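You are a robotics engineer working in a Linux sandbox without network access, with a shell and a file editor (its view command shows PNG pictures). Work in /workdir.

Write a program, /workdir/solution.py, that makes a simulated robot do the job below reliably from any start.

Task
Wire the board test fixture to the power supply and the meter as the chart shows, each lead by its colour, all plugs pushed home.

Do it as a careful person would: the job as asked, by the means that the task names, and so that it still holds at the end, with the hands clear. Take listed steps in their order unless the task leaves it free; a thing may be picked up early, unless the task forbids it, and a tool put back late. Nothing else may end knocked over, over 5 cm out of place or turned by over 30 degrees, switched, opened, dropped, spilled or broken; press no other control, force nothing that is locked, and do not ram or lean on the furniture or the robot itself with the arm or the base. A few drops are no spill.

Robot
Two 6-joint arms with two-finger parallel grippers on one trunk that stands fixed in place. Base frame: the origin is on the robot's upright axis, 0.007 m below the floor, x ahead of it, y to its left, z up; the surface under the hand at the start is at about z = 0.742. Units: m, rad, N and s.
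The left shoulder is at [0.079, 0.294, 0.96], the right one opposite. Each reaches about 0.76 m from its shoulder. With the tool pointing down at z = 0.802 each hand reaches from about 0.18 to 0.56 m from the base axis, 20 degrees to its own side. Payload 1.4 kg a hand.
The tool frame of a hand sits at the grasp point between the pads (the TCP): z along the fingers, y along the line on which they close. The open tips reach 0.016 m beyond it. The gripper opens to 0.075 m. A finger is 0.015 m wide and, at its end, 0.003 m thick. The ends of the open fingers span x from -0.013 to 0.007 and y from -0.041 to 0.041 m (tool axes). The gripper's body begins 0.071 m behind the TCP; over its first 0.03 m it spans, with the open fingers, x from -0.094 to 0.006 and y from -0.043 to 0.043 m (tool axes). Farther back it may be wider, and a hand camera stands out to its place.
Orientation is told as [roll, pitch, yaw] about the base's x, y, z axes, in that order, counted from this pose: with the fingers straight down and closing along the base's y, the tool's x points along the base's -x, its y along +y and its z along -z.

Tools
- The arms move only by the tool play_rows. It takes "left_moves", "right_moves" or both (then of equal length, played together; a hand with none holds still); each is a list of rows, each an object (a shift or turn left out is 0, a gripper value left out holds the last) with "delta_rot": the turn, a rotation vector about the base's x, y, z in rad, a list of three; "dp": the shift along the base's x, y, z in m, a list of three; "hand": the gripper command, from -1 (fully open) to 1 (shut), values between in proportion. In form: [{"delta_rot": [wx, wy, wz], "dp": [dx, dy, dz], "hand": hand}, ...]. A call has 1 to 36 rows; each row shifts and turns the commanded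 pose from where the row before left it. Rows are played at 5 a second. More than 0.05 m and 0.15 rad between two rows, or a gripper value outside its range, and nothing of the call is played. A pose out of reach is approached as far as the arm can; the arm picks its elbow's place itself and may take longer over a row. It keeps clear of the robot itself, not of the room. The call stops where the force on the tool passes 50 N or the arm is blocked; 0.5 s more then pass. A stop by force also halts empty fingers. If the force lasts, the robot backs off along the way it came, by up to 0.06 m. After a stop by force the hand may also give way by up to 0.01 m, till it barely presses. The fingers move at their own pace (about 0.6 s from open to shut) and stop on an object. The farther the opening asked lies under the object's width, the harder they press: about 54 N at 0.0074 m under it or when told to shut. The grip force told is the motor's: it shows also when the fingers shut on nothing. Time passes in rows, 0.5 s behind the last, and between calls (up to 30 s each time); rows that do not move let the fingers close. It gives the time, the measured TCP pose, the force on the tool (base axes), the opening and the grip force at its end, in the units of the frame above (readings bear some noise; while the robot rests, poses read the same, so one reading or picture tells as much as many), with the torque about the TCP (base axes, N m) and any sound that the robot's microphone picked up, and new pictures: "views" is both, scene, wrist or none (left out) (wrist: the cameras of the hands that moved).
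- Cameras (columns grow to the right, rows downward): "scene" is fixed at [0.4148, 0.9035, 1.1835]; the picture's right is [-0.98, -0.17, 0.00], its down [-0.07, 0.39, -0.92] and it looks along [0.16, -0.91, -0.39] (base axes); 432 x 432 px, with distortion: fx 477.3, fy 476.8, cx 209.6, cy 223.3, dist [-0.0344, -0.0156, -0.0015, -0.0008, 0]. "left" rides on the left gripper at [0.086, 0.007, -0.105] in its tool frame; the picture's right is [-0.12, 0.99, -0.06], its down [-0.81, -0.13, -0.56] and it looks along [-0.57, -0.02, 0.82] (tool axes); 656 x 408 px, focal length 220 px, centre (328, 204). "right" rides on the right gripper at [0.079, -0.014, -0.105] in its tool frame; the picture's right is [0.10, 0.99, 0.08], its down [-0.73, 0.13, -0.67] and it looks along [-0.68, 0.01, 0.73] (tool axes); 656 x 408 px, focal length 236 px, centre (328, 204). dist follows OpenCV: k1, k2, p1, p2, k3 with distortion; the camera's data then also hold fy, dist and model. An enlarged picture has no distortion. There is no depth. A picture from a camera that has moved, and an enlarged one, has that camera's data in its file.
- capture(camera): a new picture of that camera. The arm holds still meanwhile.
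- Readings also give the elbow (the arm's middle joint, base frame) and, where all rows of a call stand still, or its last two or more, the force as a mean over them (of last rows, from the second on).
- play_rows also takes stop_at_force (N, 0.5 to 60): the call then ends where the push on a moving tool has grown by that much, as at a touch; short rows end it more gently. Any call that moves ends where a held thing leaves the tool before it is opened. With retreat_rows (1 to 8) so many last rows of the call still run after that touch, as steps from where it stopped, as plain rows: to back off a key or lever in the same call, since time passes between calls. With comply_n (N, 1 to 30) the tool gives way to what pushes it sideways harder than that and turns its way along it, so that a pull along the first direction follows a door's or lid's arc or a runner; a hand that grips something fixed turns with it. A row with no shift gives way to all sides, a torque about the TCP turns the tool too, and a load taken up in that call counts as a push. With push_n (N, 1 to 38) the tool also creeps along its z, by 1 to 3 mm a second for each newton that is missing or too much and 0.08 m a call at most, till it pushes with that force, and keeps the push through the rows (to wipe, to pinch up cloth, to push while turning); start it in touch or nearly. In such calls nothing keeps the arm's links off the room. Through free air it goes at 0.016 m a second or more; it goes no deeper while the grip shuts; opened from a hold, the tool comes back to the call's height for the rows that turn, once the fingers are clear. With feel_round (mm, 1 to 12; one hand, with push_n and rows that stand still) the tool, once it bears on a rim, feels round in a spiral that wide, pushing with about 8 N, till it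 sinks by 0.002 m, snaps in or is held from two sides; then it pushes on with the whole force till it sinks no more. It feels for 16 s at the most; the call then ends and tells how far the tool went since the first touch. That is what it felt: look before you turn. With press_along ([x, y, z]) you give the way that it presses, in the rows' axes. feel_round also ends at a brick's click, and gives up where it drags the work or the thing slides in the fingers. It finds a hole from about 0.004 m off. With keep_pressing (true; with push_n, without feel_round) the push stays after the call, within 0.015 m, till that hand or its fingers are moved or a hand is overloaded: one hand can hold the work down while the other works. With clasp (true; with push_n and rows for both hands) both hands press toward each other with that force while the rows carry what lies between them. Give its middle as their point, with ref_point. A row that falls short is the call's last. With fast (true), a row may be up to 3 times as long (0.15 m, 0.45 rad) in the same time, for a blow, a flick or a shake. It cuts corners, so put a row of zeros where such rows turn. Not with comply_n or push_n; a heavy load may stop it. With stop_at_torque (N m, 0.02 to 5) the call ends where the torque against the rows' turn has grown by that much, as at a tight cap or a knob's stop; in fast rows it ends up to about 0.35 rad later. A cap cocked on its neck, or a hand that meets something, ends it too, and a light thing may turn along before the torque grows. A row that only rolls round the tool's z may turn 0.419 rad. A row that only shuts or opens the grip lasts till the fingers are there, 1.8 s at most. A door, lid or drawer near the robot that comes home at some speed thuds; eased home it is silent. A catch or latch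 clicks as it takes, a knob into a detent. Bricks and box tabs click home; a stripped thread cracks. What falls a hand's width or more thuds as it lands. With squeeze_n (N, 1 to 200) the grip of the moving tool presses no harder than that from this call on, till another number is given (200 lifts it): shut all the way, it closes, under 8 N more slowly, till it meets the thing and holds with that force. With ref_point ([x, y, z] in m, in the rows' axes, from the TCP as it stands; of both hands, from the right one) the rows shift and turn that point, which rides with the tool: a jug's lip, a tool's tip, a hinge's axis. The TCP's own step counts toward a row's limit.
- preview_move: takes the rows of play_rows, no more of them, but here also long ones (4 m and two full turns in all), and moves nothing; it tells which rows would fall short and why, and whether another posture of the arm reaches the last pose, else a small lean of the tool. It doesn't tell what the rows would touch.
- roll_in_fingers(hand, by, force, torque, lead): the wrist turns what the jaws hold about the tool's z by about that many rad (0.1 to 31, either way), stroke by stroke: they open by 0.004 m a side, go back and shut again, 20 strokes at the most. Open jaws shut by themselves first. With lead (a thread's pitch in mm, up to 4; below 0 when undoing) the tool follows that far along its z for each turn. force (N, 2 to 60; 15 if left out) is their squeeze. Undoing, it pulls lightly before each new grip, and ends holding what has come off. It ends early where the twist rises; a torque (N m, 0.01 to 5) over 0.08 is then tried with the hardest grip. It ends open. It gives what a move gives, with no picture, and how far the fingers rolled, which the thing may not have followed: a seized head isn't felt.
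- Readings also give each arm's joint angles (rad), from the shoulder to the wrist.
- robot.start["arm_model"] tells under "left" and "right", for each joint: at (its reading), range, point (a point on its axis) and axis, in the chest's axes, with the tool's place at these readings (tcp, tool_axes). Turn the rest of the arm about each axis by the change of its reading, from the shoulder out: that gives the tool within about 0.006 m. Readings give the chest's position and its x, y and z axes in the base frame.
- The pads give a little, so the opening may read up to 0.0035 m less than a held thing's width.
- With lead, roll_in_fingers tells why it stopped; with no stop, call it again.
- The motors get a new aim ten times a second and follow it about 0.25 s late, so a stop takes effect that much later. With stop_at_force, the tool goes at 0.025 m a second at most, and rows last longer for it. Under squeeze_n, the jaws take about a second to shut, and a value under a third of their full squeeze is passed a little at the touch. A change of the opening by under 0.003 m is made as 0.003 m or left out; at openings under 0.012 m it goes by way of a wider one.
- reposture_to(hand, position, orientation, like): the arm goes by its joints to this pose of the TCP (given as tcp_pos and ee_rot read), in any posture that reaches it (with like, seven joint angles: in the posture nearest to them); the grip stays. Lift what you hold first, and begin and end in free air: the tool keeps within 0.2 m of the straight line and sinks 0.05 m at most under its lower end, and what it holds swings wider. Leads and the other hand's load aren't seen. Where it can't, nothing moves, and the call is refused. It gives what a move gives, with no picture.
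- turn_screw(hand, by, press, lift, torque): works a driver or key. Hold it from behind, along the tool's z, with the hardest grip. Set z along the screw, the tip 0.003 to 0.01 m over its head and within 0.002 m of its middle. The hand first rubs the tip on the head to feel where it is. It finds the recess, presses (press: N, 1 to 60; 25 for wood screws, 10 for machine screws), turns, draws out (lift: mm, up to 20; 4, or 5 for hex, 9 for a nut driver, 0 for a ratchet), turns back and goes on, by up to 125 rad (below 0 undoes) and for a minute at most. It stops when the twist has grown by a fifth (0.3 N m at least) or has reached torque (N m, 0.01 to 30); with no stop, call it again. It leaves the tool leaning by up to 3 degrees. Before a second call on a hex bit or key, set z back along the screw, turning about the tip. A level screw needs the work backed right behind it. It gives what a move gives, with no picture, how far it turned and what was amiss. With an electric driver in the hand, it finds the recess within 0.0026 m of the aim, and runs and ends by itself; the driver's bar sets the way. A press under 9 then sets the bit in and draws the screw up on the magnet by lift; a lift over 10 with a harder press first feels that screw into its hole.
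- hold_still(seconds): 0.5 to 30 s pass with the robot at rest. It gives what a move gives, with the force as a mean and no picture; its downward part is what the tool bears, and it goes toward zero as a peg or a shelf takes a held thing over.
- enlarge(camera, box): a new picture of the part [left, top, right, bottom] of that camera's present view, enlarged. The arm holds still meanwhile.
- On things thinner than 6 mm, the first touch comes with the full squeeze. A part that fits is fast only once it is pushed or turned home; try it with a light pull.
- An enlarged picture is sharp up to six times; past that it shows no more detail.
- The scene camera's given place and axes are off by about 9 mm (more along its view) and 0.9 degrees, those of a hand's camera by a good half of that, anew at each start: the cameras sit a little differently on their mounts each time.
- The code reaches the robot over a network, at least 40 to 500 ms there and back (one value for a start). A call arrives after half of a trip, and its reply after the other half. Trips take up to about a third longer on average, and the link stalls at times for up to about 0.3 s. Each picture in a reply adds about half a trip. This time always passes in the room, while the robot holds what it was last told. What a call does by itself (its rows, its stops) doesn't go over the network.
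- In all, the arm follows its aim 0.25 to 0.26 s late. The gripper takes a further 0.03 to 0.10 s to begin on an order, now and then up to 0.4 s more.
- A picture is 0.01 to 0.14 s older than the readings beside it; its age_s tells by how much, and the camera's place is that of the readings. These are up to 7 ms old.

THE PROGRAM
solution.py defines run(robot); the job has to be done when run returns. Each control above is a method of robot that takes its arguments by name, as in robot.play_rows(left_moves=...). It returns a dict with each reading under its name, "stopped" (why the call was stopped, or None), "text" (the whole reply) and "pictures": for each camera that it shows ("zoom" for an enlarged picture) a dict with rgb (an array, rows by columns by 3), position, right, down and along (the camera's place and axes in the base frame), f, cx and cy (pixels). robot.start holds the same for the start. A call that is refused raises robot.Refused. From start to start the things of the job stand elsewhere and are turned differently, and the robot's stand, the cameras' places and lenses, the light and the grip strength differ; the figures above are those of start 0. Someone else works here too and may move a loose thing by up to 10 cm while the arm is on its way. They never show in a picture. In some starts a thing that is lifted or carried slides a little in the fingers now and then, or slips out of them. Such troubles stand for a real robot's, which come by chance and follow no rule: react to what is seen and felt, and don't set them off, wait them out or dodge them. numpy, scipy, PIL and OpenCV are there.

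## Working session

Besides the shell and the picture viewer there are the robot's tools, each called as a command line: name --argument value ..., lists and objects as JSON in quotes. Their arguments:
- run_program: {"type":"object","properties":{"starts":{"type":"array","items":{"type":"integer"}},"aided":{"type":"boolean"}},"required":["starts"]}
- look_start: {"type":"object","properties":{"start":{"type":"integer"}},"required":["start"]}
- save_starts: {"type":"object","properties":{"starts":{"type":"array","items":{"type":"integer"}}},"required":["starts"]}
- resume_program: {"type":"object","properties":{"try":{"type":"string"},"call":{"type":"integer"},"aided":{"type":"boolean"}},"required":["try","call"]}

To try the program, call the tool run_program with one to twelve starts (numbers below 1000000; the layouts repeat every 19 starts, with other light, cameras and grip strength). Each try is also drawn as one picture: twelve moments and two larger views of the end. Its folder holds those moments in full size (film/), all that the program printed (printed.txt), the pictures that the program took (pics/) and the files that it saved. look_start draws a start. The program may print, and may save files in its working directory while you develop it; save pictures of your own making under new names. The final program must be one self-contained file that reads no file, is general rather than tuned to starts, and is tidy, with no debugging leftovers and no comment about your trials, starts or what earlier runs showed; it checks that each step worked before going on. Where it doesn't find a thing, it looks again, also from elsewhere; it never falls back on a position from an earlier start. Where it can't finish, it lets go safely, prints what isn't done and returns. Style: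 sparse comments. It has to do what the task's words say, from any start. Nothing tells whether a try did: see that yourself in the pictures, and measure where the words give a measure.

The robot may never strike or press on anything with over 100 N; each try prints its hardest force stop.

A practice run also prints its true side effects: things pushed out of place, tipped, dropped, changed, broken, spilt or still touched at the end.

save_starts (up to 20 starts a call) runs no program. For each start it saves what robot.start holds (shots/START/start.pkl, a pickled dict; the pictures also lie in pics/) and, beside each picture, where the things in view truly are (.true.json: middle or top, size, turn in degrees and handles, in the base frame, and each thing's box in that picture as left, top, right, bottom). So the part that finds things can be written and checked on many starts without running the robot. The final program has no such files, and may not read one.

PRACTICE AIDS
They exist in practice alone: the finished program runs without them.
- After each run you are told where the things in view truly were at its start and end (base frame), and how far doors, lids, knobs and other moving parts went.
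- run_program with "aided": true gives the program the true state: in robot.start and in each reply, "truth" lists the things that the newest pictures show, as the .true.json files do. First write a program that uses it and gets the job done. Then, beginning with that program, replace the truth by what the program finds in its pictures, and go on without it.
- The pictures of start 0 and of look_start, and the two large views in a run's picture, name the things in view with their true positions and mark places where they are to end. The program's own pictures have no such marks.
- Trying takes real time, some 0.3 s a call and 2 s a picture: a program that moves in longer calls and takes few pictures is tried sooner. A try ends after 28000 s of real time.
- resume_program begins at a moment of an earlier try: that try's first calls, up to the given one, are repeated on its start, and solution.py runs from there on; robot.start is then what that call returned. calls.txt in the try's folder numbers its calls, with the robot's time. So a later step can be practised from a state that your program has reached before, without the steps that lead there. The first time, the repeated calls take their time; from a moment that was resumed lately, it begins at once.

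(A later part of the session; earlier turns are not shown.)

```bash
cd /workdir && cat src/35_chart.py src/38_shape.py src/40_arm.py src/45_plug.py
```

```text
# ---------------------------------------------------------------- the chart

# Where each socket's line ends on the chart, in mm from the middle of its lower edge.
TERMINALS = {
    ("supply", "PLUS"): (-70, 192), ("supply", "MINUS"): (-70, 150), ("supply", "USB"): (-70, 108),
    ("meter", "VOLTS"): (-70, 30), ("fixture", "PLUS"): (70, 192), ("fixture", "MINUS"): (70, 150),
    ("fixture", "CHARGE"): (70, 108), ("fixture", "PROBE"): (70, 30),
}
INKS = {"red": (0.9, 0.25, 0.25), "black": (0.25, 0.25, 0.25), "white": (1.0, 1.0, 1.0), "yellow": (1.0, 0.8, 0.25)}


def ripple(image):
    return blur(image, 0.8) - blur(image, 3)


class Chart:
    """The wiring chart. Its place is x, y and yaw of the middle of its lower edge, and its scale."""

    def __init__(self):
        self.ink = np.float32(unpack(CHART_PRINT, 149, 210))
        self.place = None
        self.lines = {}

    @staticmethod
    def frame(place, z):
        return pose(rz(place[2]) @ rx(60 * DEG) * place[3], [place[0], place[1], z + 2 * MM])

    def sheet(self, view, image, place, z, dot, width=0.42):
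        plane = self.frame(place, z) @ pose(np.diag([dot, -dot, dot]), [(dot - width) / 2, 0.298 - dot / 2, 0])
        flat, valid = view.flatten(image, plane, (round(width / dot), round(0.298 / dot)))
        return flat * (valid if flat.ndim == 2 else valid[..., None])

    def locate(self, view, z, middle, yaw):
        """Look for the chart behind a point, facing about that way. True if it is there."""
        shade, free = -np.log(blur(view.grey, 0.7) + 15), np.float32(view.unhidden())

        def match(place, dot, width=0.42):
            model = ripple(cv2.resize(self.ink, (round(0.42 / dot), round(0.298 / dot)), interpolation=cv2.INTER_AREA))
            valid = cv2.erode(self.sheet(view, free, place, z, dot, width), np.ones((7, 7)))
            flat = np.clip(ripple(self.sheet(view, shade, place, z, dot, width)), -0.25, 0.25) * valid
            near = np.float32(blur(abs(model), 2) > 0.02)
            power = cv2.matchTemplate(flat ** 2, near, cv2.TM_CCORR)[0] + 0.5
            return cv2.matchTemplate(flat, model, cv2.TM_CCORR)[0] / np.sqrt(power * (model ** 2).sum())

        def search():
            for angle, depth, scale in itertools.product(yaw + np.arange(-32, 33, 4) * DEG, np.arange(0.05, 0.36, 0.012),
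                                                         (0.95, 1.0, 1.05, 1.1)):
                scores = match(np.r_[middle + rz(angle)[:2, 1] * depth, angle, scale], 6 * MM, 0.84)
                aside = (np.argmax(scores) * 6 * MM - 0.21) * scale
                yield scores.max(), np.r_[middle + rz(angle)[:2, :2] @ [aside, depth], angle, scale]

        place = max(search(), key=lambda guess: guess[0])[1] if self.place is None else self.place
        for dot in (6 * MM, 2 * MM):
            simplex = place + np.vstack([np.zeros(4), np.diag([1, 1, 4, 3]) * dot])
            fit = minimize(lambda x: -match(x, dot)[0], place, method="Nelder-Mead",
                           options={"initial_simplex": simplex, "maxfev": 200})
            place = fit.x
        self.score = -fit.fun
        if -fit.fun > 0.5:
            self.place = place
        return -fit.fun > 0.5

    def read(self, view, z):
        """Note the colour of the line at each socket that the view shows together with its name."""
        rgb = self.sheet(view, np.float32(view.rgb), self.place, z, 2 * MM)
        free = self.sheet(view, view.unhidden(), self.place, z, 2 * MM)
        for socket, (x, y) in TERMINALS.items():
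            row, column = 148 - y // 2, 105 + x // 2
            word = np.s_[row - 7:row + 8, 14:56] if x < 0 else np.s_[row - 7:row + 8, 154:198]
            if not free[row - 7:row + 8, column - 3:column + 4].all() or free[word].mean() < 0.8:
                continue
            if np.corrcoef(ripple(rgb.max(axis=2))[word].ravel(), ripple(self.ink)[word].ravel())[0, 1] < -0.5:
                ink = rgb[row:row + 2, column - 3:column + 4].mean(axis=(0, 1))
                paper = rgb[row + 5:row + 8, column - 3:column + 4].mean(axis=(0, 1))
                self.lines[socket] = (ink + 5) / (paper + 5)

    def wiring(self):
        """The two sockets that the chart joins with each colour."""
        wiring = {colour: [] for colour in INKS}
        for sockets in (list(TERMINALS)[:4], list(TERMINALS)[4:]):
            misfit = [length(np.log(self.lines[socket] / list(INKS.values()))) ** 2 for socket in sockets]
            for row, colour in zip(*linear_sum_assignment(misfit)):
                wiring[list(INKS)[colour]].append(sockets[row])
        return wiring
# ---------------------------------------------------------------- shapes

# A finger's sections in the tool's frame: z, x of its slanting back, thickness. Its straight edge is at x = 6 mm.
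FINGER = np.array([(-49, -94, 22), (-42, -75, 19), (-28, -50, 13), (-10, -31, 7), (16, -5, 3)]) * MM
PALM = np.array([(x, y, -74, 16) for x in (-84, -58, -32, -6) for y in (-33, -11, 11, 33)]
                + [(-44, 0, z, 32) for z in (-105, -135, -170)] + [(-82, 0, -96, 20)]) * MM


def finger_balls(pitch):
    """Balls that fill a finger whose pad lies at y = 0, no closer together than the pitch."""
    balls, z = [], 14.4 * MM
    while z > -64 * MM:
        back, thickness = (np.interp(z, FINGER[:, 0], FINGER[:, i]) for i in (1, 2))
        r = thickness / 2
        step = max(1.2 * r, pitch)
        first, last = back + 1.3 * r, 6 * MM - r
        balls += [(x, r, z, r) for x in np.linspace(first, last, int((last - first) / step) + 2)]
        z -= step
    return np.array(balls)


FINGER_BALLS = {False: finger_balls(16 * MM), True: finger_balls(3 * MM)}


def carried(T, balls):
    centres = apply(T, balls[:, :3])
    return np.concatenate([centres, np.broadcast_to(balls[:, 3:], centres.shape[:-1] + (1,))], axis=-1)


def strung(a, b, shares, radius):
    """Balls along the lines from a to b."""
    centres = a[..., None, :] + (b - a)[..., None, :] * np.reshape(shares, (-1, 1))
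    return np.concatenate([centres, np.full(centres.shape[:-1] + (1,), radius)], axis=-1)


def apart(a, b):
    """The least gap between two sets of balls; either may come as a stack of sets."""
    a, b = np.float32(a), np.float32(b)
    p, q = a[..., :3], np.swapaxes(b[..., :3], -1, -2)
    squares = (p * p).sum(axis=-1, keepdims=True) + (q * q).sum(axis=-2, keepdims=True) - 2 * p @ q
    return (np.sqrt(np.maximum(squares, 0)) - 1.15 * (a[..., 3:] + b[..., None, :, 3])).min(axis=(-1, -2), initial=1)


def screened(eye, points, balls):
    """Which of the points the balls hide from the eye."""
    rays, centres = points - eye, balls[:, :3] - eye
    along = unit(rays) @ centres.T
    inside = length(centres) ** 2 - along ** 2 < (balls[:, 3] * 1.1 + 0.5 * MM) ** 2
    return (inside & (along > 0.02) & (along < length(rays)[..., None])).any(axis=-1)


class Space:
    """What the arms must keep off: a level floor and named blocks."""

    def __init__(self, floor):
        self.floor, self.blocks = floor, {}
        self.put("yoke", pose(), (-0.1, -0.44, 0.795), (0.156, 0.44, 0.848))
        self.put("trunk", pose(), (-0.1, -0.1, 0.0), (0.08, 0.1, 1.8))
        for y in (-0.3, 0.3):
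            self.put(("shoulder", y), pose(p=(0.06, y, 0)), (-0.04, -0.04, 0.8), (0.045, 0.04, 0.99))

    def put(self, name, T, low, high):
        self.blocks[name] = inverse(T @ pose(p=np.add(low, high) / 2)), np.subtract(high, low) / 2

    def distance(self, points, floor=True):
        flat = np.float32(points).reshape(-1, 3).T
        least = flat[2] - np.float32(self.floor * floor)
        for T, half in self.blocks.values():
            d = abs(np.float32(T[:3, :3]) @ flat + np.float32(T[:3, 3:])) - np.float32(half)[:, None]
            least = np.minimum(least, np.sqrt((np.maximum(d, 0) ** 2).sum(axis=0)) + np.minimum(d.max(axis=0), 0))
        return least.reshape(np.shape(points)[:-1])

    def clearance(self, balls):
        return (self.distance(balls[..., :3]) - 1.15 * balls[..., 3]).min(axis=-1)

    def hides(self, eye, points):
        """Which of the points the blocks hide from the eye."""
        hidden = np.zeros(np.shape(points)[:-1], bool)
        for T, half in self.blocks.values():
            start = apply(T, eye)
            way = apply(T, points) - start + 1e-9
            a, b = (-half - start) / way, (half - start) / way
            enter, leave = np.minimum(a, b).max(axis=-1), np.maximum(a, b).min(axis=-1)
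            hidden |= (enter < leave) & (enter > 0) & (leave < 1)
        return hidden


BODY = Space(0.0)
# ---------------------------------------------------------------- arms

UPPER_ARM, FOREARM, WRIST, ELBOW_BEND = 0.264, 0.25227, 0.074, 0.2403
WRIST_TO_TCP = np.array([0.044, 0.0, 0.1663])
STIFFNESS = np.array([80, 80, 80, 10, 10, 10])
# What may be wrong with the readings: joint zeros, sag under gravity, camera mount, shoulder mount.
ERROR_MEAN = np.r_[0, 0, 5, 25, 0, 0, 0.8, 0, 12, 14, [0] * 6, 10, 0, 0, 0, -15, 0] * 1e-3
ERROR_SPREAD = np.r_[15, 15, 15, 35, 35, 35, 1, 2, 4, 4, 4, 4, 4, 6, 6, 6, 12, 12, 10, 15, 15, 8] * 1e-3


class Arm:
    """One arm's kinematics: as its motors tell it, and as calibrated by its camera."""

    def __init__(self, side, start):
        self.side = side
        self.sign = 1 if side == "right" else -1
        model = start["arm_model"][side]
        self.limits = np.delete(model["range"], 2, axis=0)
        self.shoulder = np.r_[model["point"][0][:2], round(start["chest position"][2], 3)]
        self.errors = ERROR_MEAN.copy()
        self.update(start)
        self.aim, self.rest = self.read, self.q
        self.plug = self.hold = self.end = None
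        self.lens = View(start["pictures"][side])
        self.mount = inverse(self.read) @ self.lens.read

    def update(self, reply):
        R = Rotation.from_euler("xyz", reply[self.side + "_ee_rot"]).as_matrix() @ DOWN
        self.read = pose(R, reply[self.side + "_tcp_pos"])
        self.q = self.joints(self.read)
        self.opening = reply[self.side + "_gripper_width"]
        self.force = np.array(reply.get(self.side + "_mean force", reply[self.side + "_wrist_force"]))

    def chain(self, q):
        """Shoulder, elbow, wrist joint and wrist centre, and the tool's pose, for any array of postures."""
        q = np.moveaxis(np.asarray(q, float), -1, 0)
        pitches = np.stack([q[1], q[1] + q[2] - ELBOW_BEND, q[1] + q[2] + q[3]], axis=-1)
        out = turns(2, self.sign * q[0])
        links = np.sin(pitches)[..., None] * out[..., None, :, 0] + np.cos(pitches)[..., None] * UP
        links = np.concatenate([0.02 * out[..., None, :, 0], links * [[UPPER_ARM], [FOREARM], [WRIST]]], axis=-2)
        points = self.shoulder + np.cumsum(links, axis=-2)
        T = np.zeros(q.shape[1:] + (4, 4))
        T[..., :3, :3] = (out @ turns(1, pitches[..., 2]) @ turns(0, self.sign * (q[4] - np.pi / 2))
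                          @ turns(2, self.sign * q[5]))
        T[..., :3, 3] = points[..., 3, :] + T[..., :3, :3] @ WRIST_TO_TCP
        T[..., 3, 3] = 1
        return points, T

    def joints(self, T):
        """The posture for any array of poses as read; NaN where out of reach."""
        w = T[..., :3, 3] - T[..., :3, :3] @ WRIST_TO_TCP - self.shoulder
        swing = np.arctan2(w[..., 1], w[..., 0])
        M = turns(2, -swing) @ T[..., :3, :3]
        pitch = np.arctan2(M[..., 0, 2], M[..., 2, 2]) % (2 * np.pi)
        r = np.hypot(w[..., 0], w[..., 1]) - 0.02 - WRIST * np.sin(pitch)
        z = w[..., 2] - WRIST * np.cos(pitch)
        k = (r * r + z * z - UPPER_ARM ** 2 - FOREARM ** 2) / (2 * UPPER_ARM * FOREARM)
        bend = np.arccos(np.where(abs(k) < 1, k, np.nan))
        lift = np.arctan2(r, z) - np.arctan2(FOREARM * np.sin(bend), UPPER_ARM + FOREARM * k)
        return np.stack([self.sign * swing, lift, bend + ELBOW_BEND, pitch - lift - bend - ELBOW_BEND,
                         np.pi / 2 - self.sign * np.arcsin(np.clip(M[..., 1, 2], -1, 1)),
                         self.sign * np.arctan2(M[..., 1, 0], M[..., 1, 1])], axis=-1)

    def ease(self, q):
        """How far postures are from a joint's limit or a stretched elbow, in rad."""
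        room = np.minimum(q - self.limits[:, 0], self.limits[:, 1] - q).min(axis=-1)
        return np.nan_to_num(np.minimum(room, q[..., 2] - ELBOW_BEND - 0.3), nan=-1)

    def true_tool(self, q, errors=None):
        e = self.errors if errors is None else errors
        q = np.asarray(q, float)
        pitch, side = q[..., 1] + q[..., 2] + q[..., 3], q[..., 4] - np.pi / 2
        wrist = (0.94 + 0.62 * np.cos(side)) * np.sin(pitch)
        elbow = wrist + 5.4 * np.sin(q[..., 1] + q[..., 2] - ELBOW_BEND)
        loads = np.stack([elbow + 8.8 * np.sin(q[..., 1]), elbow, wrist, 0.62 * np.sin(side) * np.cos(pitch)], axis=-1)
        q = q + e[:6]
        q[..., 1:5] += e[6:10] * loads
        middle = np.array([0.3, 0.0, 0.8])
        return nudged(pose(p=middle), e[16:22]) @ pose(p=-middle) @ self.chain(q)[1]

    def true_mount(self, errors=None):
        return nudged(self.mount, (self.errors if errors is None else errors)[10:16])

    def true_camera(self, q, errors=None):
        return self.true_tool(q, errors) @ self.true_mount(errors)

    def solve(self, T):
        """The postures that truly put the tool at these poses."""
        read = T
        for _ in range(4):
            read = read @ np.linalg.inv(self.true_tool(np.nan_to_num(self.joints(read)))) @ T
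        q = self.joints(read)
        miss = abs(self.true_tool(np.nan_to_num(q)) - T).max(axis=(-1, -2))
        return np.where(miss[..., None] < 0.002, q, np.nan)

    @property
    def tool(self):
        return self.true_tool(self.q)

    @property
    def load(self):
        return carried(self.hold, self.plug.balls) if self.plug else np.zeros((0, 4))

    def hand(self, opening, fine=False):
        """Balls that fill the hand, in the tool's frame: camera, stalk, palm and fingers."""
        camera = apply(self.mount, [0, 0, -0.02])
        finger = FINGER_BALLS[fine] + [0, opening / 2, 0, 0]
        stalk = strung(camera, np.array([-0.044, 0, camera[2]]), (0.2, 0.35, 0.5, 0.65), 6 * MM)
        return np.vstack([np.r_[camera, 19 * MM], stalk, PALM, finger, finger * [1, -1, 1, 1]])

    def links(self, q):
        """Balls that fill the upper arm, the forearm and the wrist."""
        shoulder, elbow, wrist, centre = np.moveaxis(self.chain(q)[0], -2, 0)
        motor = centre + np.cross(rz(self.sign * q[..., 0])[..., 1], unit(wrist - centre))
        return np.concatenate([strung(shoulder, elbow, (0.45, 0.63, 0.81, 1.0), 0.045),
                               strung(elbow, wrist, (0.2, 0.4, 0.6, 0.8, 1.0), 0.042),
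                               strung(centre, motor, (0.045, 0.07), 0.037)], axis=-2)

    def leeway(self, q):
        """How far the robot's controller, which goes by the motors, takes the hand to be from the body."""
        hand = self.hand(0.025)
        balls = carried(self.chain(q)[1], np.vstack([hand, strung(hand[0, :3], PALM[13, :3], (0.3, 0.6), 9 * MM)]))
        return (BODY.distance(balls[..., :3]) - np.maximum(balls[..., 3] * 0.75 + 15 * MM, balls[..., 3] + 8 * MM)).min(axis=-1)

    def winding(self, q, point):
        """How far the joints' aims must lead a posture for a point of the tool to press down with one newton."""
        heights = apply(self.chain(q + np.eye(7, 6) * 1e-4)[1], point)[:, 2]
        return (heights[6] - heights[:6]) / 1e-4 / STIFFNESS

    def balls(self, q=None, opening=None, fine=False):
        q = self.q if q is None else q
        hand = self.hand(self.opening if opening is None else opening, fine)
        return np.concatenate([carried(self.true_tool(q), hand), self.links(q)], axis=-2)
# ---------------------------------------------------------------- plugs

# Thickness, width and length of the body and of the metal, in mm at scale 1.
PLUGS = {"banana": (10.4, 10.4, 26.5, 3.6, 3.6, 13.3), "USB": (8.75, 15.45, 26.8, 4.3, 11.4, 8.45),
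         "CHARGE": (7.8, 12.6, 26.8, 2.6, 8.0, 6.1)}
# How far apart the ends of a lead may be held.
LEAD = 0.33
BULK = np.array(list(itertools.product((-0.3, 0, 0.3), (-0.3, 0, 0.3), np.linspace(-0.9, -0.1, 12))))
MIDDLE = -13 * MM * UP
# The passes of a fit: how far it looks in mm, and the scatter and the blur in mm of each round of tries.
SEARCH = ((9, ((1.3, 0.8), (1.0, 0.6), (0.6, 0.5), (0.3, 0.3))), (6, ((1.0, 0.4), (0.4, 0.4), (0.15, 0.2))), (2, ()), (2, ()))
ROUND = unit(np.array([d for d in itertools.product(range(-2, 3), repeat=3) if np.abs(d).max() == 2]))


def rounded(low, high, radius):
    corners = np.array(list(itertools.product(*zip(np.add(low, radius), np.subtract(high, radius)))))
    return (corners[:, None] + radius * ROUND).reshape(-1, 3)


def ring(radius, z):
    return rz(np.arange(24) * 15 * DEG)[..., 0] * radius + z * UP


class Plug:
    """One end of a lead. Its frame lies in the body's front face: z toward the tip, y along the width."""

    def __init__(self, colour, socket, scale):
        self.colour, self.socket = colour, socket
        self.kind = socket[1] if socket[1] in PLUGS else "banana"
        t, w, long, metal_t, metal_w, metal = np.array(PLUGS[self.kind]) * MM * scale
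        self.size, self.metal = np.array([t, w, long]), metal
        if self.kind == "banana":
            tip = np.vstack([ring(metal_w / 2, 0), ring(metal_w / 2, metal - 2 * MM), ring(metal_w / 5, metal)])
        else:
            tip = rounded((-metal_t / 2, -metal_w / 2, -MM), (metal_t / 2, metal_w / 2, metal), 0.8 * MM)
        self.parts = [rounded((-t / 2, -w / 2, -long), (t / 2, w / 2, 0), 1.8 * MM),
                      np.vstack([ring(3.25 * MM, -long), ring(2.35 * MM, -long * 1.32)]), tip]
        self.balls = np.array([(0, 0, z, w / 2) for z in np.linspace(-long - 5 * MM, metal - 4 * MM, 5)])
        self.T = self.mate = self.grips = None
        self.tether = LEAD
        self.seen = self.standing = self.home = False

    def __str__(self):
        return f"{self.colour} lead to {self.socket[0]} {self.socket[1]}"

    def slack(self, T):
        """How much farther than these poses the plug may go from the lead's other end."""
        return self.tether - length(T[..., :3, 3] - self.mate.T[:3, 3])

    def purity(self, view, T):
        """The share of the body that the view shows in one colour."""
        points = apply(T, BULK * self.size)
        colours = view.sample(view.project(points[view.sees(points)] if view.sees(points).any() else points)[None])[0]
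        d = colours - np.median(colours, axis=0)
        return np.mean((length(d - d.mean(axis=1, keepdims=True)) < 0.3) & (abs(d.mean(axis=1)) < 0.45))

    def outline(self, view, T):
        """Visible points of the outline in the plug's frame, their outward normals in the picture, and their parts."""
        points, normals, hulls = [], [], []
        for part in self.parts:
            uv = view.project(apply(T, part))
            order = cv2.convexHull(np.float32(uv), returnPoints=False)[:, 0]
            order = np.r_[order, order[0]]
            sides = np.diff(uv[order], axis=0)
            way = np.r_[0, np.cumsum(length(sides) + 1e-9)]
            marks = np.arange(0, way[-1], 0.6 * MM * view.f / length(T[:3, 3] - view.eye))[:300]
            outward = unit(sides[:, ::-1] * [1, -1])
            points.append(np.array([np.interp(marks, way, x) for x in part[order].T]).T)
            normals.append(outward[np.searchsorted(way, marks, "right") - 1])
            hulls.append((outward, (outward * uv[order[:-1]]).sum(axis=1)))
        parts = np.repeat(range(3), [len(p) for p in points])
        points, normals = np.vstack(points), np.vstack(normals)
        world = apply(T, points)
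        keep = view.shows(world, 3) & ~screened(view.eye, world, view.balls) & (points[:, 2] > self.parts[1][-1, 2] + 0.1 * MM)
        for i, (outward, offset) in enumerate(hulls):
            keep &= (parts == i) | ((view.project(world) @ outward.T - offset).max(axis=1) > 1.5)
        return points[keep], normals[keep], parts[keep]

    def edges(self, view, T, offsets):
        """For each point of the outline: how well the picture shows an edge at each offset, and how the point moves."""
        points, normals, parts = self.outline(view, T)
        if (parts < 2).sum() < 8:
            return np.zeros((0, len(offsets))), np.zeros((0, 8)), parts[:0]
        gain = view.f / ((T[:3, 3] - view.eye) @ view.T[:3, 2])
        uv = view.project(apply(T, points))
        span = max(1.2, 0.22 * MM * gain)
        inner, outer = (view.sample(uv[:, None] + normals[:, None] * (offsets * gain + d)[:, None]) for d in (-span, span))
        own = np.median(view.sample((uv - normals * 2.5 * MM * gain)[None, parts < 2])[0], axis=0)

        def unlike(a, b, shade):
            d = a - b
            mean = d.mean(axis=-1)
            return np.hypot(length(d - mean[..., None]), shade * mean)

        step = unlike(inner, outer, 0.7)
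        near, far = unlike(inner, own, 0.25), unlike(outer, own, 0.25)
        plastic = (np.maximum(far - near, 0) + 0.25 * step) / (1 + (near / 0.5) ** 2)
        strength = np.where(parts[:, None] < 2, plastic, 0.8 * step)
        crest = cv2.dilate(strength, np.ones((1, 2 * int(2 * span / gain / (offsets[1] - offsets[0])) + 1)))
        score = (strength / (crest + 1e-6)) ** 3 * crest ** 2 / (crest ** 2 + 0.07 ** 2)
        moves = [((view.project(apply(T @ nudged(pose(), d), points)) - uv) * normals).sum(axis=1) for d in np.eye(6) * 1e-5]
        return score, np.c_[np.transpose(moves) / (1e-5 * gain), normals], parts

    def fit(self, views, prior, spread, plays=None):
        """The pose that best explains the views, and the share of each part's outline that they show there.

        spread is how far the prior may be off, in the plug's axes; plays is how far each view may be off.
        """
        plays = np.repeat(plays or [0.05 * MM] * len(views), 2)
        spread = np.r_[spread, plays]
        random, z = np.random.default_rng(0), np.zeros(len(spread))
        pitch = 0.1 * MM
        for reach, rounds in SEARCH:
            reach = reach * MM + abs(z[6:] * plays).max() * 1.5
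            offsets = np.arange(-reach, reach, pitch)
            T = prior @ nudged(pose(), (z * spread)[:6])
            scores, moves, parts = zip(*(self.edges(view, T, offsets) for view in views))
            J = np.c_[np.vstack(moves)[:, :6], block_diag(*(m[:, 6:] for m in moves))] * spread
            score, parts = np.vstack(scores), np.concatenate(parts)
            if not len(parts):
                return prior, np.zeros(3)
            zero, rows = J[:, :6] @ z[:6], np.arange(len(J))

            def columns(z):
                return np.clip(np.int32((z @ J.T - zero + reach) / pitch + 0.5), 0, len(offsets) - 1)

            for scatter, width in rounds:
                wide = cv2.GaussianBlur(score, (0, 1), width * MM / pitch) * width / 0.25
                free = random.random((3000, len(z))) < np.linspace(0, 1, 3000)[:, None]
                tries = z + free * random.normal(0, scatter, free.shape)
                z = tries[np.argmax(wide[rows, columns(tries)].sum(axis=1) - 0.7 * (tries ** 2).sum(axis=1))]
            for width in (0.35 * MM, 0.25 * MM, 0.25 * MM):
                now = J @ z - zero
                best = np.argmax(score * (abs(offsets - now[:, None]) < 2 * width), axis=1)
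                weight = score[rows, best] / (1 + ((offsets[best] - now) / (0.6 * width)) ** 2) / (0.3 * MM) ** 2
                z = np.linalg.solve(J.T * weight @ J + np.eye(len(z)), J.T * weight @ (offsets[best] + zero))
        shown = cv2.dilate(score, np.ones((1, 5)))[rows, columns(z)]
        return prior @ nudged(pose(), (z * spread)[:6]), np.bincount(parts, shown, 3) / (np.bincount(parts, minlength=3) + 2)
```

```bash
cd /workdir && cat src/50_bench.py src/60_rig.py
```

```text
# ---------------------------------------------------------------- the bench

class Bench:
    """The table's height, the instruments on it, and the sightings that also calibrate the arms."""

    def __init__(self, arms, space):
        self.arms, self.space = arms, space
        self.chart = Chart()
        self.table = None
        self.z, self.scale = 0.735, 1.015
        self.panels = {name: Panel(name) for name in CASES}
        self.sightings, self.plugs = [], []

    def frame(self, name):
        return self.panels[name].frame(self)

    def placed(self):
        return [panel for panel in self.panels.values() if panel.place is not None]

    def row(self):
        """A frame in the middle of the row of instruments: x along it to the right, y to the back."""
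        places = np.array([panel.place[:2] for panel in self.placed()])
        along = np.linalg.svd(places - places.mean(axis=0))[2][0]
        along *= np.sign(sum(np.cos(heading(along) - panel.place[2]) for panel in self.placed()))
        return pose(rz(heading(along)), np.r_[places.mean(axis=0), self.z])

    def furnish(self):
        """Enter what is known of the bench among the obstacles."""
        for panel in self.placed():
            width, depth, height = panel.size * self.scale
            T = pose(rz(panel.place[2]), np.r_[panel.place[:2], self.z])
            self.space.put(panel.name, T, (-width / 2, -depth / 2, -0.01), (width / 2, depth / 2, height))
            (x0, x1, y0, y1) = np.array(FITTINGS[panel.name]) * MM * self.scale
            self.space.put((panel.name, "fitting"), T, (x0, y0, height - 0.01), (x1, y1, height + 6 * MM))
        for plug in self.plugs:
            self.space.blocks.pop(plug.socket, None)
            if plug.home:
                plug.T = pose(plug.T[:3, :3], self.seat(plug)[:3, 3])
                self.space.put(plug.socket, plug.T, -plug.size * [0.5, 0.5, 1.4], plug.size * [0.5, 0.5, 0])
        if self.chart.place is not None:
            width, height = np.array([0.22, 0.305]) * self.chart.place[3]
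            T = self.chart.frame(np.r_[self.chart.place[:3], 1], self.z)
            self.space.put("chart", T, (-width, -0.02, -0.02), (width, height, 0.006))
            self.space.put("easel", T, (-width, -0.02, -0.17), (width, 0.6 * height, 0))

    def find_table(self, margin):
        """Find where the table's colour ends, and keep the arms from what stands round it."""
        row, dot = self.row(), 4 * MM
        x, y = np.meshgrid(np.arange(-0.8, 0.8, dot), np.arange(-0.45, 0.25, dot))
        points = apply(row, np.dstack([x, y, 0 * x]))
        total, count = np.zeros(x.shape), np.zeros(x.shape)
        for view, _ in self.sightings:
            plane, size = row @ pose(np.eye(3) * dot, (x[0, 0], y[0, 0], 0)), x.shape[::-1]
            rgb, valid = view.flatten(np.log(blur(np.float32(view.rgb), 0.8) + 8), plane, size)
            valid &= (view.flatten(view.unhidden(), plane, size)[0] > 0) & ~self.space.hides(view.eye, points)
            valid &= (unit(view.eye - points)[..., 2] > 0.4)
            sample = valid & (abs(x) < 0.42) & (abs(y) < 0.12)
            if sample.sum() > 500:
                d = rgb - np.median(rgb[sample], axis=0)
                shade = d.mean(axis=2)
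                total += valid * np.exp(-(length(d - shade[..., None]) / 0.13) ** 2 - (shade / 1.0) ** 2)
                count += valid
        likeness = total / np.maximum(count, 1)

        def edge(along, where, low, high):
            bins = np.int32(np.clip((along[where & (count > 0)] - low) / dot + 5, 0, (high - low) / dot + 10))
            n = np.convolve(np.bincount(bins, minlength=11)[1:-1], np.ones(4), "valid")
            level = np.convolve(np.bincount(bins, likeness[where & (count > 0)], 11)[1:-1], np.ones(4), "valid") / (n + 1)
            step = (level[:-4] - level[4:]) * np.minimum(np.minimum(n[:-4], n[4:]) / 150, 1)
            return step.max(), low + np.argmax(step) * dot

        def outline(yaw):
            u, v = x * np.cos(yaw) + y * np.sin(yaw), y * np.cos(yaw) - x * np.sin(yaw)
            sides = [edge(side * u, v > -0.15, 0.38, 0.62) for side in (-1, 1)]
            return np.array(sides + [edge(-v, abs(u) < 0.45, 0.07, 0.4)])

        yaw = max(np.arange(-20, 20, 0.5) * DEG, key=lambda yaw: (outline(yaw)[:, 0] ** 2).sum())
        steps, edges = outline(yaw).T
        self.likeness, self.steps = likeness, steps
        left, right, front = np.where(steps > 0.25, edges, (0.48, 0.48, 0.2))
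        T = row @ pose(rz(yaw))
        self.table = inverse(T), np.array([-left, -front]), np.array([right, 0.35])
        self.space.put("side wall", T, (right - margin, -2, -1), (2, 2, 2))
        self.space.put("back wall", T, (-2, 0.35, -1), (2, 2, 2))
        self.space.put("cabinet", T, (-2, -2, -1), (margin - left - 0.01, 2, 0.112 + margin))

    def inside(self, points):
        """How far points are inside the table's edges."""
        T, low, high = self.table
        p = apply(T, points)[..., :2]
        return np.minimum(p - low, high - p).min(axis=-1)

    def ground(self, points):
        """The height of the table or the instrument under points."""
        z = np.full(np.shape(points)[:-1], self.z)
        for panel in self.placed():
            frame = panel.frame(self)
            z[(abs(apply(np.linalg.inv(frame), points)[..., :2]) < panel.size[:2] / 2).all(axis=-1)] = frame[2, 3]
        return z

    def search(self, view, panel, least=7, share=0.45):
        """Where a view shows a panel, whichever way it is turned; None if it does not."""
        dot = 1.5 * MM
        z = self.z + panel.size[2] * self.scale
        reach = 2.0 * (view.T[2, 3] - z)
        plane = pose(np.eye(3) * dot, np.r_[view.T[:2, 3] - reach, z])
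        flat, valid = view.flatten(np.log(view.grey + 20), plane, (int(2 * reach / dot),) * 2)
        x, y, w, h = cv2.boundingRect(np.uint8(valid))
        if min(w, h) < 150:
            return None
        flat = (blur(flat, 1.0) - blur(flat, 5))[y:y + h, x:x + w]
        flat = flat / np.sqrt(blur(flat ** 2, 8) + 0.01) * valid[y:y + h, x:x + w]
        guesses = []
        for yaw in np.arange(-200, 20, 5) * DEG:
            H = rz(yaw) * self.scale / dot
            H[:, 2] = 70, 70, 1
            model = panel.draw(H, (141, 141))
            scores = cv2.filter2D(flat, -1, blur(model, 1.0) - blur(model, 5), borderType=cv2.BORDER_CONSTANT)
            for _ in range(2):
                _, score, _, at = cv2.minMaxLoc(scores)
                guesses.append((score, np.r_[apply(plane, [at[0] + x, at[1] + y, 0])[:2], yaw]))
                cv2.circle(scores, at, 15, 0, -1)
        guesses = [place for _, place in sorted(guesses, key=lambda guess: -guess[0])[:4]]
        counts = [len(track(view, panel, panel.frame(self, place), 0.012)[0]) for place in guesses]
        return guesses[np.argmax(counts)] if max(counts) >= max(least, share * len(panel.patches)) else None

    def align(self, view, panel, place, point):
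        """How clearly a view shows a panel's print round a point, and the place near this one at which it does."""
        def match(twist):
            frame = panel.frame(self, place + [0, 0, twist])
            centre = apply(frame, point)
            clarity, strength, pixel = register(view, panel, frame, centre, 0.02)
            return strength - abs(twist), clarity, place + np.r_[(view.at_height(pixel, centre[2]) - centre)[:2], twist]

        matches = [match(twist * DEG) for twist in (0, -2, 2)]
        if matches[0][1] < CLEAR or matches[0][0] < max(matches[1][0], matches[2][0]):
            matches += [match(twist * DEG) for twist in (-12, -9, -7, -5, -3.5, -1, 1, 3.5, 5, 7, 9, 12)]
        return max(matches, key=lambda match: match[0])[1:]

    def follow(self, view, panel, point):
        """Take note if the view shows that a panel has moved. False if it does not show the panel."""
        clarity, place = self.align(view, panel, panel.place, point)
        if clarity < CLEAR:
            place = self.search(view, panel, 4, 0.25)
            if place is not None:
                clarity, place = self.align(view, panel, place, point)
        if clarity >= CLEAR and length((place - panel.place) * [1, 1, 0.15]) > 4.5 * MM:
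            panel.place = place
            self.furnish()
        return clarity >= CLEAR

    def loops(self):
        """Balls round the arches that the leads make over their sockets."""
        return np.reshape([np.r_[plug.T[:3, 3] + 0.04 * UP, 0.048] for plug in self.plugs if plug.home], (-1, 4))

    def seat(self, plug):
        """The plug's pose when it is home."""
        panel = self.panels[plug.socket[0]]
        return pose(rz(panel.place[2]) @ DOWN, apply(panel.frame(self), panel.sockets[plug.socket[1]]))

    def sight(self, view, slack):
        """The print of every placed panel that the view shows, as name: (points, pixels)."""
        seen = {panel.name: track(view, panel, panel.frame(self), slack) for panel in self.placed()}
        return {name: match for name, match in seen.items() if len(match[0]) >= 5}

    def points_of(self, seen, frames):
        return np.vstack([apply(frames[name], points) for name, (points, _) in seen.items()])

    def whitener(self, view, points):
        """Weights for a view's pixel errors that allow for the play in the arm's joints."""
        at = view.project(points)
        play = [nudged(view.T, d) for d in np.diag(np.repeat([0.4 * MM, 0.0015], 3))]
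        play += [view.T @ inverse(view.arm.true_camera(view.q)) @ view.arm.true_camera(view.q + d)
                 for d in np.diag([0.003, 0, 0, 0.002, 0.002, 0.003])]
        J = np.array([(view.project(points, T) - at).ravel() for T in play])
        return np.linalg.inv(np.linalg.cholesky(J.T @ J + np.eye(at.size) * 0.15 ** 2 * view.f / 240))

    def adjust(self):
        """Fit the arms' errors, the table's height, the scale and the instruments' places to all sightings."""
        panels = self.placed()
        sightings = [(view, seen) for view, seen in self.sightings if seen]
        frames = {panel.name: panel.frame(self) for panel in panels}
        weights = [self.whitener(view, self.points_of(seen, frames)) for view, seen in sightings]
        pixels = [np.vstack([uv for _, uv in seen.values()]) for _, seen in sightings]
        postures = np.array([view.q for view, _ in sightings])
        places = np.ravel([panel.place for panel in panels])
        mean = np.r_[ERROR_MEAN, ERROR_MEAN, 0.735, 1.015, places]
        spread = np.r_[ERROR_SPREAD, ERROR_SPREAD, 0.015, 0.03, [0.05, 0.05, 0.2] * len(panels)]

        def misfits(z):
            x = mean + z * spread
            self.z, self.scale = x[44:46]
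            for i, arm in enumerate(self.arms):
                arm.errors = x[22 * i:22 * i + 22]
            for i, panel in enumerate(panels):
                panel.place = x[46 + 3 * i:49 + 3 * i]
                frames[panel.name] = panel.frame(self)
            cameras = {arm: arm.true_camera(postures) for arm in self.arms}
            return [weights[i] @ (view.project(self.points_of(seen, frames), cameras[view.arm][i]) - pixels[i]).ravel()
                    for i, (view, seen) in enumerate(sightings)]

        def errors(z):
            return np.concatenate([e / (1 + np.mean(e ** 2) / 3) ** 0.3 for e in misfits(z)] + [z])

        now = np.r_[self.arms[0].errors, self.arms[1].errors, self.z, self.scale, places]
        left = misfits(least_squares(errors, (now - mean) / spread, max_nfev=12, ftol=1e-4).x)
        for view, _ in self.sightings:
            view.T = view.arm.true_camera(view.q)
        return np.array([np.sqrt(np.mean(e ** 2)) for e in left])
# ---------------------------------------------------------------- the robot

ROOM = 18 * MM
IDLE = 16 * MM
# The joints stick within about this much of their aim.
STICTION = np.array([5.5, 14, -11, 8, -5.5, 8]) * 1e-3


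class Trouble(Exception):
    """A step did not work."""


class Rig:
    """Moves and pictures, with the commanded poses kept track of."""

    def __init__(self, robot):
        self.robot = robot
        self.arms = [Arm(side, robot.start) for side in ("left", "right")]
        self.space = Space(0.85)
        self.bench = Bench(self.arms, self.space)
        self.reply = robot.start
        self.random = np.random.default_rng(0)

    def other(self, arm):
        return self.arms[arm is self.arms[0]]

    def obstacles(self, arm):
        return np.vstack([self.other(arm).balls(), self.bench.loops()])

    def call(self, control, **arguments):
        try:
            return getattr(self.robot, control)(**arguments)
        except self.robot.Refused as refusal:
            raise Trouble(f"{control} was refused: {refusal}") from None

    def play(self, arm, path, grip=None):
        """Run an arm through a list of postures."""
        self.heard, aims = "", [arm.aim]
        for T in arm.chain(np.array(path))[1]:
            last, step = aims[-1], gap(aims[-1], T)
            count = int(max(length(step[:3]) / 0.049, length(step[3:]) / 0.149)) + 1
            aims += [nudged(last, step * (i + 1) / count) for i in range(count)]
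        steps = np.round([gap(a, b) for a, b in zip(aims, aims[1:])], 7)
        for first in range(0, len(steps), 36):
            rows = [{"dp": step[:3].tolist(), "delta_rot": step[3:].tolist()} for step in steps[first:first + 36]]
            if grip is not None:
                rows[0]["hand"] = float(np.clip(1 - 2 * grip / 0.075, -1, 1))
            self.reply = self.call("play_rows", **{arm.side + "_moves": rows})
            for each in self.arms:
                each.update(self.reply)
            self.heard += " ".join(re.findall(r"^heard.*", self.reply["text"], re.MULTILINE))
            short = re.search(r"\(row (\d+):.*short by ([\d.]+) m", self.reply["text"])
            if self.reply["stopped"]:
                arm.aim = arm.read
                raise Trouble(f"the {arm.side} arm was stopped")
            if short:
                i = first + int(short[1]) - 1
                arm.aim = nudged(aims[i], steps[i] * max(0, 1 - (float(short[2]) + MM) / (length(steps[i, :3]) + MM)))
                raise Trouble(f"the {arm.side} arm fell short")
            arm.aim = aims[first + len(rows)]

    def steps(self, arm, postures, pace=1.0):
        """Rows through the postures from the commanded one, eased in and out."""
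        knots = np.array([arm.joints(arm.aim)] + list(postures))
        if not np.isfinite(knots).all():
            raise Trouble(f"out of the {arm.side} arm's reach")
        fine = np.vstack([np.linspace(a, b, 12, endpoint=False) for a, b in zip(knots, knots[1:])] + [knots[-1:]])
        T = arm.chain(fine)[1]
        shift = length(np.diff(T[:, :3, 3], axis=0))
        twist = np.linalg.norm(np.diff(T[:, :3, :3], axis=0), axis=(1, 2)) / np.sqrt(2)
        swing = abs(np.diff(fine, axis=0)).max(axis=1)
        way = np.r_[0, np.cumsum(np.max([shift / 0.042, twist / 0.135, swing / 0.2], axis=0) / pace + 1e-9)]
        count = int(np.ceil(way[-1])) + (way[-1] > 0.5)
        speeds = np.ones(count)
        speeds[[0, -1]] = 0.5
        marks = np.cumsum(speeds) / speeds.sum() * way[-1]
        return list(np.array([np.interp(marks, way, joint) for joint in fine.T]).T)

    def grip(self, arm, opening):
        self.play(arm, [arm.joints(arm.aim)] * 3, opening)

    def room(self, arm, q, opening=None, load=None, others=None):
        """How far postures keep an arm and its load from the surroundings, from itself and from other balls."""
        balls = arm.balls(q, opening)
        room = np.minimum(apart(balls[..., :1, :], balls[..., -11:-2, :]) + 9 * MM, arm.leeway(q) + 12 * MM)
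        if load is not None:
            balls = np.concatenate([balls, carried(arm.true_tool(q), load)], axis=-2)
        room = np.minimum(room, self.space.clearance(balls))
        return room if others is None else np.minimum(room, apart(balls, others))

    def fits(self, arm, q, opening):
        """Whether a posture leaves the fingertips just free and the rest of the arm some room."""
        balls = arm.balls(q, opening, fine=True)
        balls[:, 3] += np.clip(0.15 * (length(balls[:, :3] - arm.true_tool(q)[:3, 3]) - 0.03), -1.5 * MM, 7 * MM)
        return self.space.clearance(balls) > 0 and apart(balls[:1], balls[-11:-2]) > -12 * MM and arm.leeway(q) > 5 * MM

    def route(self, arm, goal, careful=True):
        """Postures that lead clear of everything to the goal, or None. A careful route also spares the leads."""
        start, other = arm.joints(arm.aim), self.other(arm)
        others = np.vstack([other.balls(), carried(other.tool, other.load)])
        ends = np.array([start, goal])

        def margins(q):
            hand = carried(arm.true_tool(q), np.vstack([arm.hand(arm.opening), arm.load]))
            return np.c_[self.room(arm, q, None, arm.load, others), ROOM + careful * apart(hand, self.bench.loops())]

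        tight = margins(ends)

        def clear(q):
            need = np.minimum((tight + 0.08 * length(q[:, None] - ends)[..., None]).min(axis=1), ROOM) - 2 * MM
            good = (arm.ease(q) > min(0.04, arm.ease(ends).min() - 0.001)) & (margins(q) > need).all(axis=1)
            if arm.plug and (careful or arm.plug.mate.home):
                slack = arm.plug.slack(arm.true_tool(np.vstack([ends, q])) @ arm.hold)
                good &= slack[2:] > min(0, slack[:2].min()) - 0.01
            return good

        def free(a, b):
            return clear(np.linspace(a, b, int(4 + 22 * abs(a - b).max()))).all()

        def cost(*knots):
            tcp = arm.chain(np.vstack([np.linspace(a, b, 6) for a, b in zip(knots, knots[1:])]))[1][:, :3, 3]
            return length(np.diff(tcp, axis=0)).sum() + 0.1 * length(np.diff(knots, axis=0)).sum()

        if free(start, goal):
            return [goal]
        outward, inward = [start], [goal]
        for spread in (0.12, 0.2, 0.3, 0.45, 0.6, 0.3, 0.45, 0.6):
            shares = np.clip(self.random.uniform(-0.2, 1.2, (50, 1)), 0, 1)
            vias = start + shares * (goal - start) + self.random.normal(0, spread, (50, 6))
            for via in sorted(vias[clear(vias)], key=lambda via: cost(start, via, goal)):
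                first, second = free(start, via), free(via, goal)
                if first and second:
                    return [via, goal]
                outward += [via] * int(first)
                inward += [via] * int(second)
            pairs = itertools.product(outward[-20:], inward[-20:])
            for a, b in sorted(pairs, key=lambda pair: cost(start, *pair, goal))[:200:5]:
                if free(a, b):
                    return [a, b, goal]
        return None

    def travel(self, arm, goal, grip=None, way=None):
        for tries_left in (2, 1, 0):
            way = way or (np.isfinite(goal).all() and (self.route(arm, goal) or self.route(arm, goal, careful=False)))
            if not way:
                raise Trouble(f"no clear way for the {arm.side} arm")
            try:
                return self.play(arm, self.steps(arm, way, 0.7 if arm.plug else 1.0), grip)
            except Trouble:
                if self.reply["stopped"] or not tries_left:
                    raise
                way = None

    def line(self, arm, T, pace):
        """Rows that take the tool straight to a pose."""
        start = arm.true_tool(arm.joints(arm.aim))
        path = arm.solve(np.array([nudged(start, gap(start, T) * share) for share in (0.25, 0.5, 0.75, 1)]))
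        if arm.ease(path).min() < 0.02:
            raise Trouble(f"out of the {arm.side} arm's reach")
        return self.steps(arm, path, pace)

    def glide(self, arm, T, shake=1.3, pace=0.15, grip=None):
        """Go straight to a pose, trembling so that the joints' friction does not hold the arm off its way."""
        rows = self.line(arm, T, pace)
        sizes = np.r_[np.ones(len(rows)), np.linspace(shake, 0.8, int(3.5 * shake)), 0]
        rows += rows[-1:] * (len(sizes) - len(rows))
        self.play(arm, rows + np.outer(sizes * (-1) ** np.arange(len(rows)), STICTION), grip)
        if shake >= 2:
            arm.aim = nudged(arm.aim, 0.7 * gap(arm.aim, arm.read))

    def settle(self, arm, T, point, tolerance):
        """Glide to a pose until a point of the tool is there. Returns the offset that makes up for a lead's pull."""
        offset = np.zeros(3)
        for _ in range(5):
            self.glide(arm, shifted(T, offset))
            miss = apply(T, point) - apply(arm.tool, point)
            if length(miss * [1, 1, 0.4]) < tolerance:
                break
            offset = np.clip(offset + 0.6 * miss, -6 * MM, 6 * MM)
        return offset

    def withdraw(self, arm, distance=0.05):
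        """Draw a hand up and back, as far as there is room."""
        tool = arm.tool
        ways = np.array([UP, unit(UP - tool[:3, 2]), -tool[:3, 2]])
        poses = shifted(tool, np.vstack([ways * distance * share for share in (1, 0.6, 0.3)]))
        q = arm.solve(poses)
        others = self.other(arm).balls()
        need = min(self.room(arm, arm.q, others=others), 8 * MM)
        good = (arm.ease(q) > 0.03) & (self.room(arm, np.nan_to_num(q), others=others) > need)
        if good.any():
            self.glide(arm, poses[np.argmax(good)], 0, 0.25)

    def make_way(self, arm, balls, margin=0.04):
        """Take an arm out of the way of these balls, unless it is already."""
        if apart(arm.balls(), balls) > margin:
            return
        swing, reach, rise, tilt = np.array(list(itertools.product(
            np.arange(-1.0, 1.01, 0.25), (0.19, 0.24), (-0.01, 0.05, 0.12), (0.0, 0.6)))).T
        q = arm.joints(pose(attitude(swing, tilt), arm.shoulder + rz(swing)[..., 0] * (reach + 0.12 * tilt)[:, None]
                            + np.outer(rise + 0.1 * tilt, UP)))
        q = q[arm.ease(q) > 0.1]
        q = q[self.room(arm, q, others=self.obstacles(arm)) > ROOM]
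        if len(q):
            gain = np.minimum(apart(arm.balls(q), balls), margin + 0.04) - 0.01 * length(q - arm.q)
            self.travel(arm, q[np.argmax(gain)])

    def face(self, arm, points, distance, liking, share=1.0):
        """Go where the camera sees that share of the points; liking rates directions to the eye and postures."""
        points = np.reshape(points, (-1, 3))
        target, count, draw = points.mean(axis=0), 12000, self.random.uniform
        R = attitude(heading(target - arm.shoulder) + draw(-2.3, 2.3, count), draw(-0.6, 1.4, count), draw(-0.9, 0.9, count))
        pixels = np.c_[draw((0.3, 0.2), (0.7, 0.45), (count, 2)) * arm.lens.size, np.ones(count)]
        mount, opening = arm.true_mount(), arm.opening if arm.plug else IDLE
        offsets = apply(mount, unit(pixels @ np.linalg.inv(arm.lens.K).T) * draw(*distance, (count, 1)))
        q = arm.joints(pose(R, target - (R @ offsets[..., None])[..., 0]))
        q = q[arm.ease(q) > 0.1]
        cameras = arm.true_tool(q) @ mount
        x = apply(inverse(cameras), points) @ arm.lens.K.T
        uv = x[..., :2] / np.maximum(x[..., 2:], 1e-4)
        framed = ((uv > 6) & (uv < arm.lens.size - 6)).all(axis=2)
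        columns, rows = np.moveaxis(np.int32(uv * framed[..., None]), -1, 0)
        arm.lens.T, arm.lens.balls = mount, arm.hand(opening, fine=True)
        framed = (framed * arm.lens.unhidden()[rows, columns]).mean(axis=1) >= share
        q, eyes = q[framed], cameras[framed, :3, 3]
        order = np.argsort(0.03 * length(q - arm.q) - liking(unit(eyes - target), q))[:600]
        others, tries = self.obstacles(arm), 4
        for batch in np.array_split(order, len(order) // 40 + 1):
            for i in batch[self.room(arm, q[batch], others=others) > ROOM + 5 * MM] if len(batch) else ():
                balls = np.vstack([arm.links(q[i]), self.other(arm).balls(fine=True)])
                if (screened(eyes[i], points, balls) | self.space.hides(eyes[i], points)).mean() <= 1 - share:
                    way = self.route(arm, q[i])
                    if way:
                        self.travel(arm, q[i], None if arm.plug else IDLE, way)
                        return True
                    tries -= 1
                    if not tries:
                        return False
        return False

    def look(self, arm, at=None, zoom=1.0):
        """A picture from an arm's camera, enlarged about a point if one is given."""
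        if at is None:
            picture = self.call("capture", camera=arm.side)["pictures"][arm.side]
        else:
            half = arm.lens.size / np.clip(zoom, 1.1, 6) / 2
            middle = np.clip(arm.lens.project(at, arm.true_camera(arm.q)), half, arm.lens.size - half)
            box = [int(round(edge)) for edge in np.r_[middle - half, middle + half]]
            picture = self.call("enlarge", camera=arm.side, box=box)["pictures"]["zoom"]
        view = View(picture)
        view.arm = arm
        view.q = arm.joints(view.read @ inverse(arm.mount))
        view.T = arm.true_camera(view.q)
        view.balls = np.vstack([arm.balls(view.q, fine=True), self.other(arm).balls(fine=True)])
        return view
```

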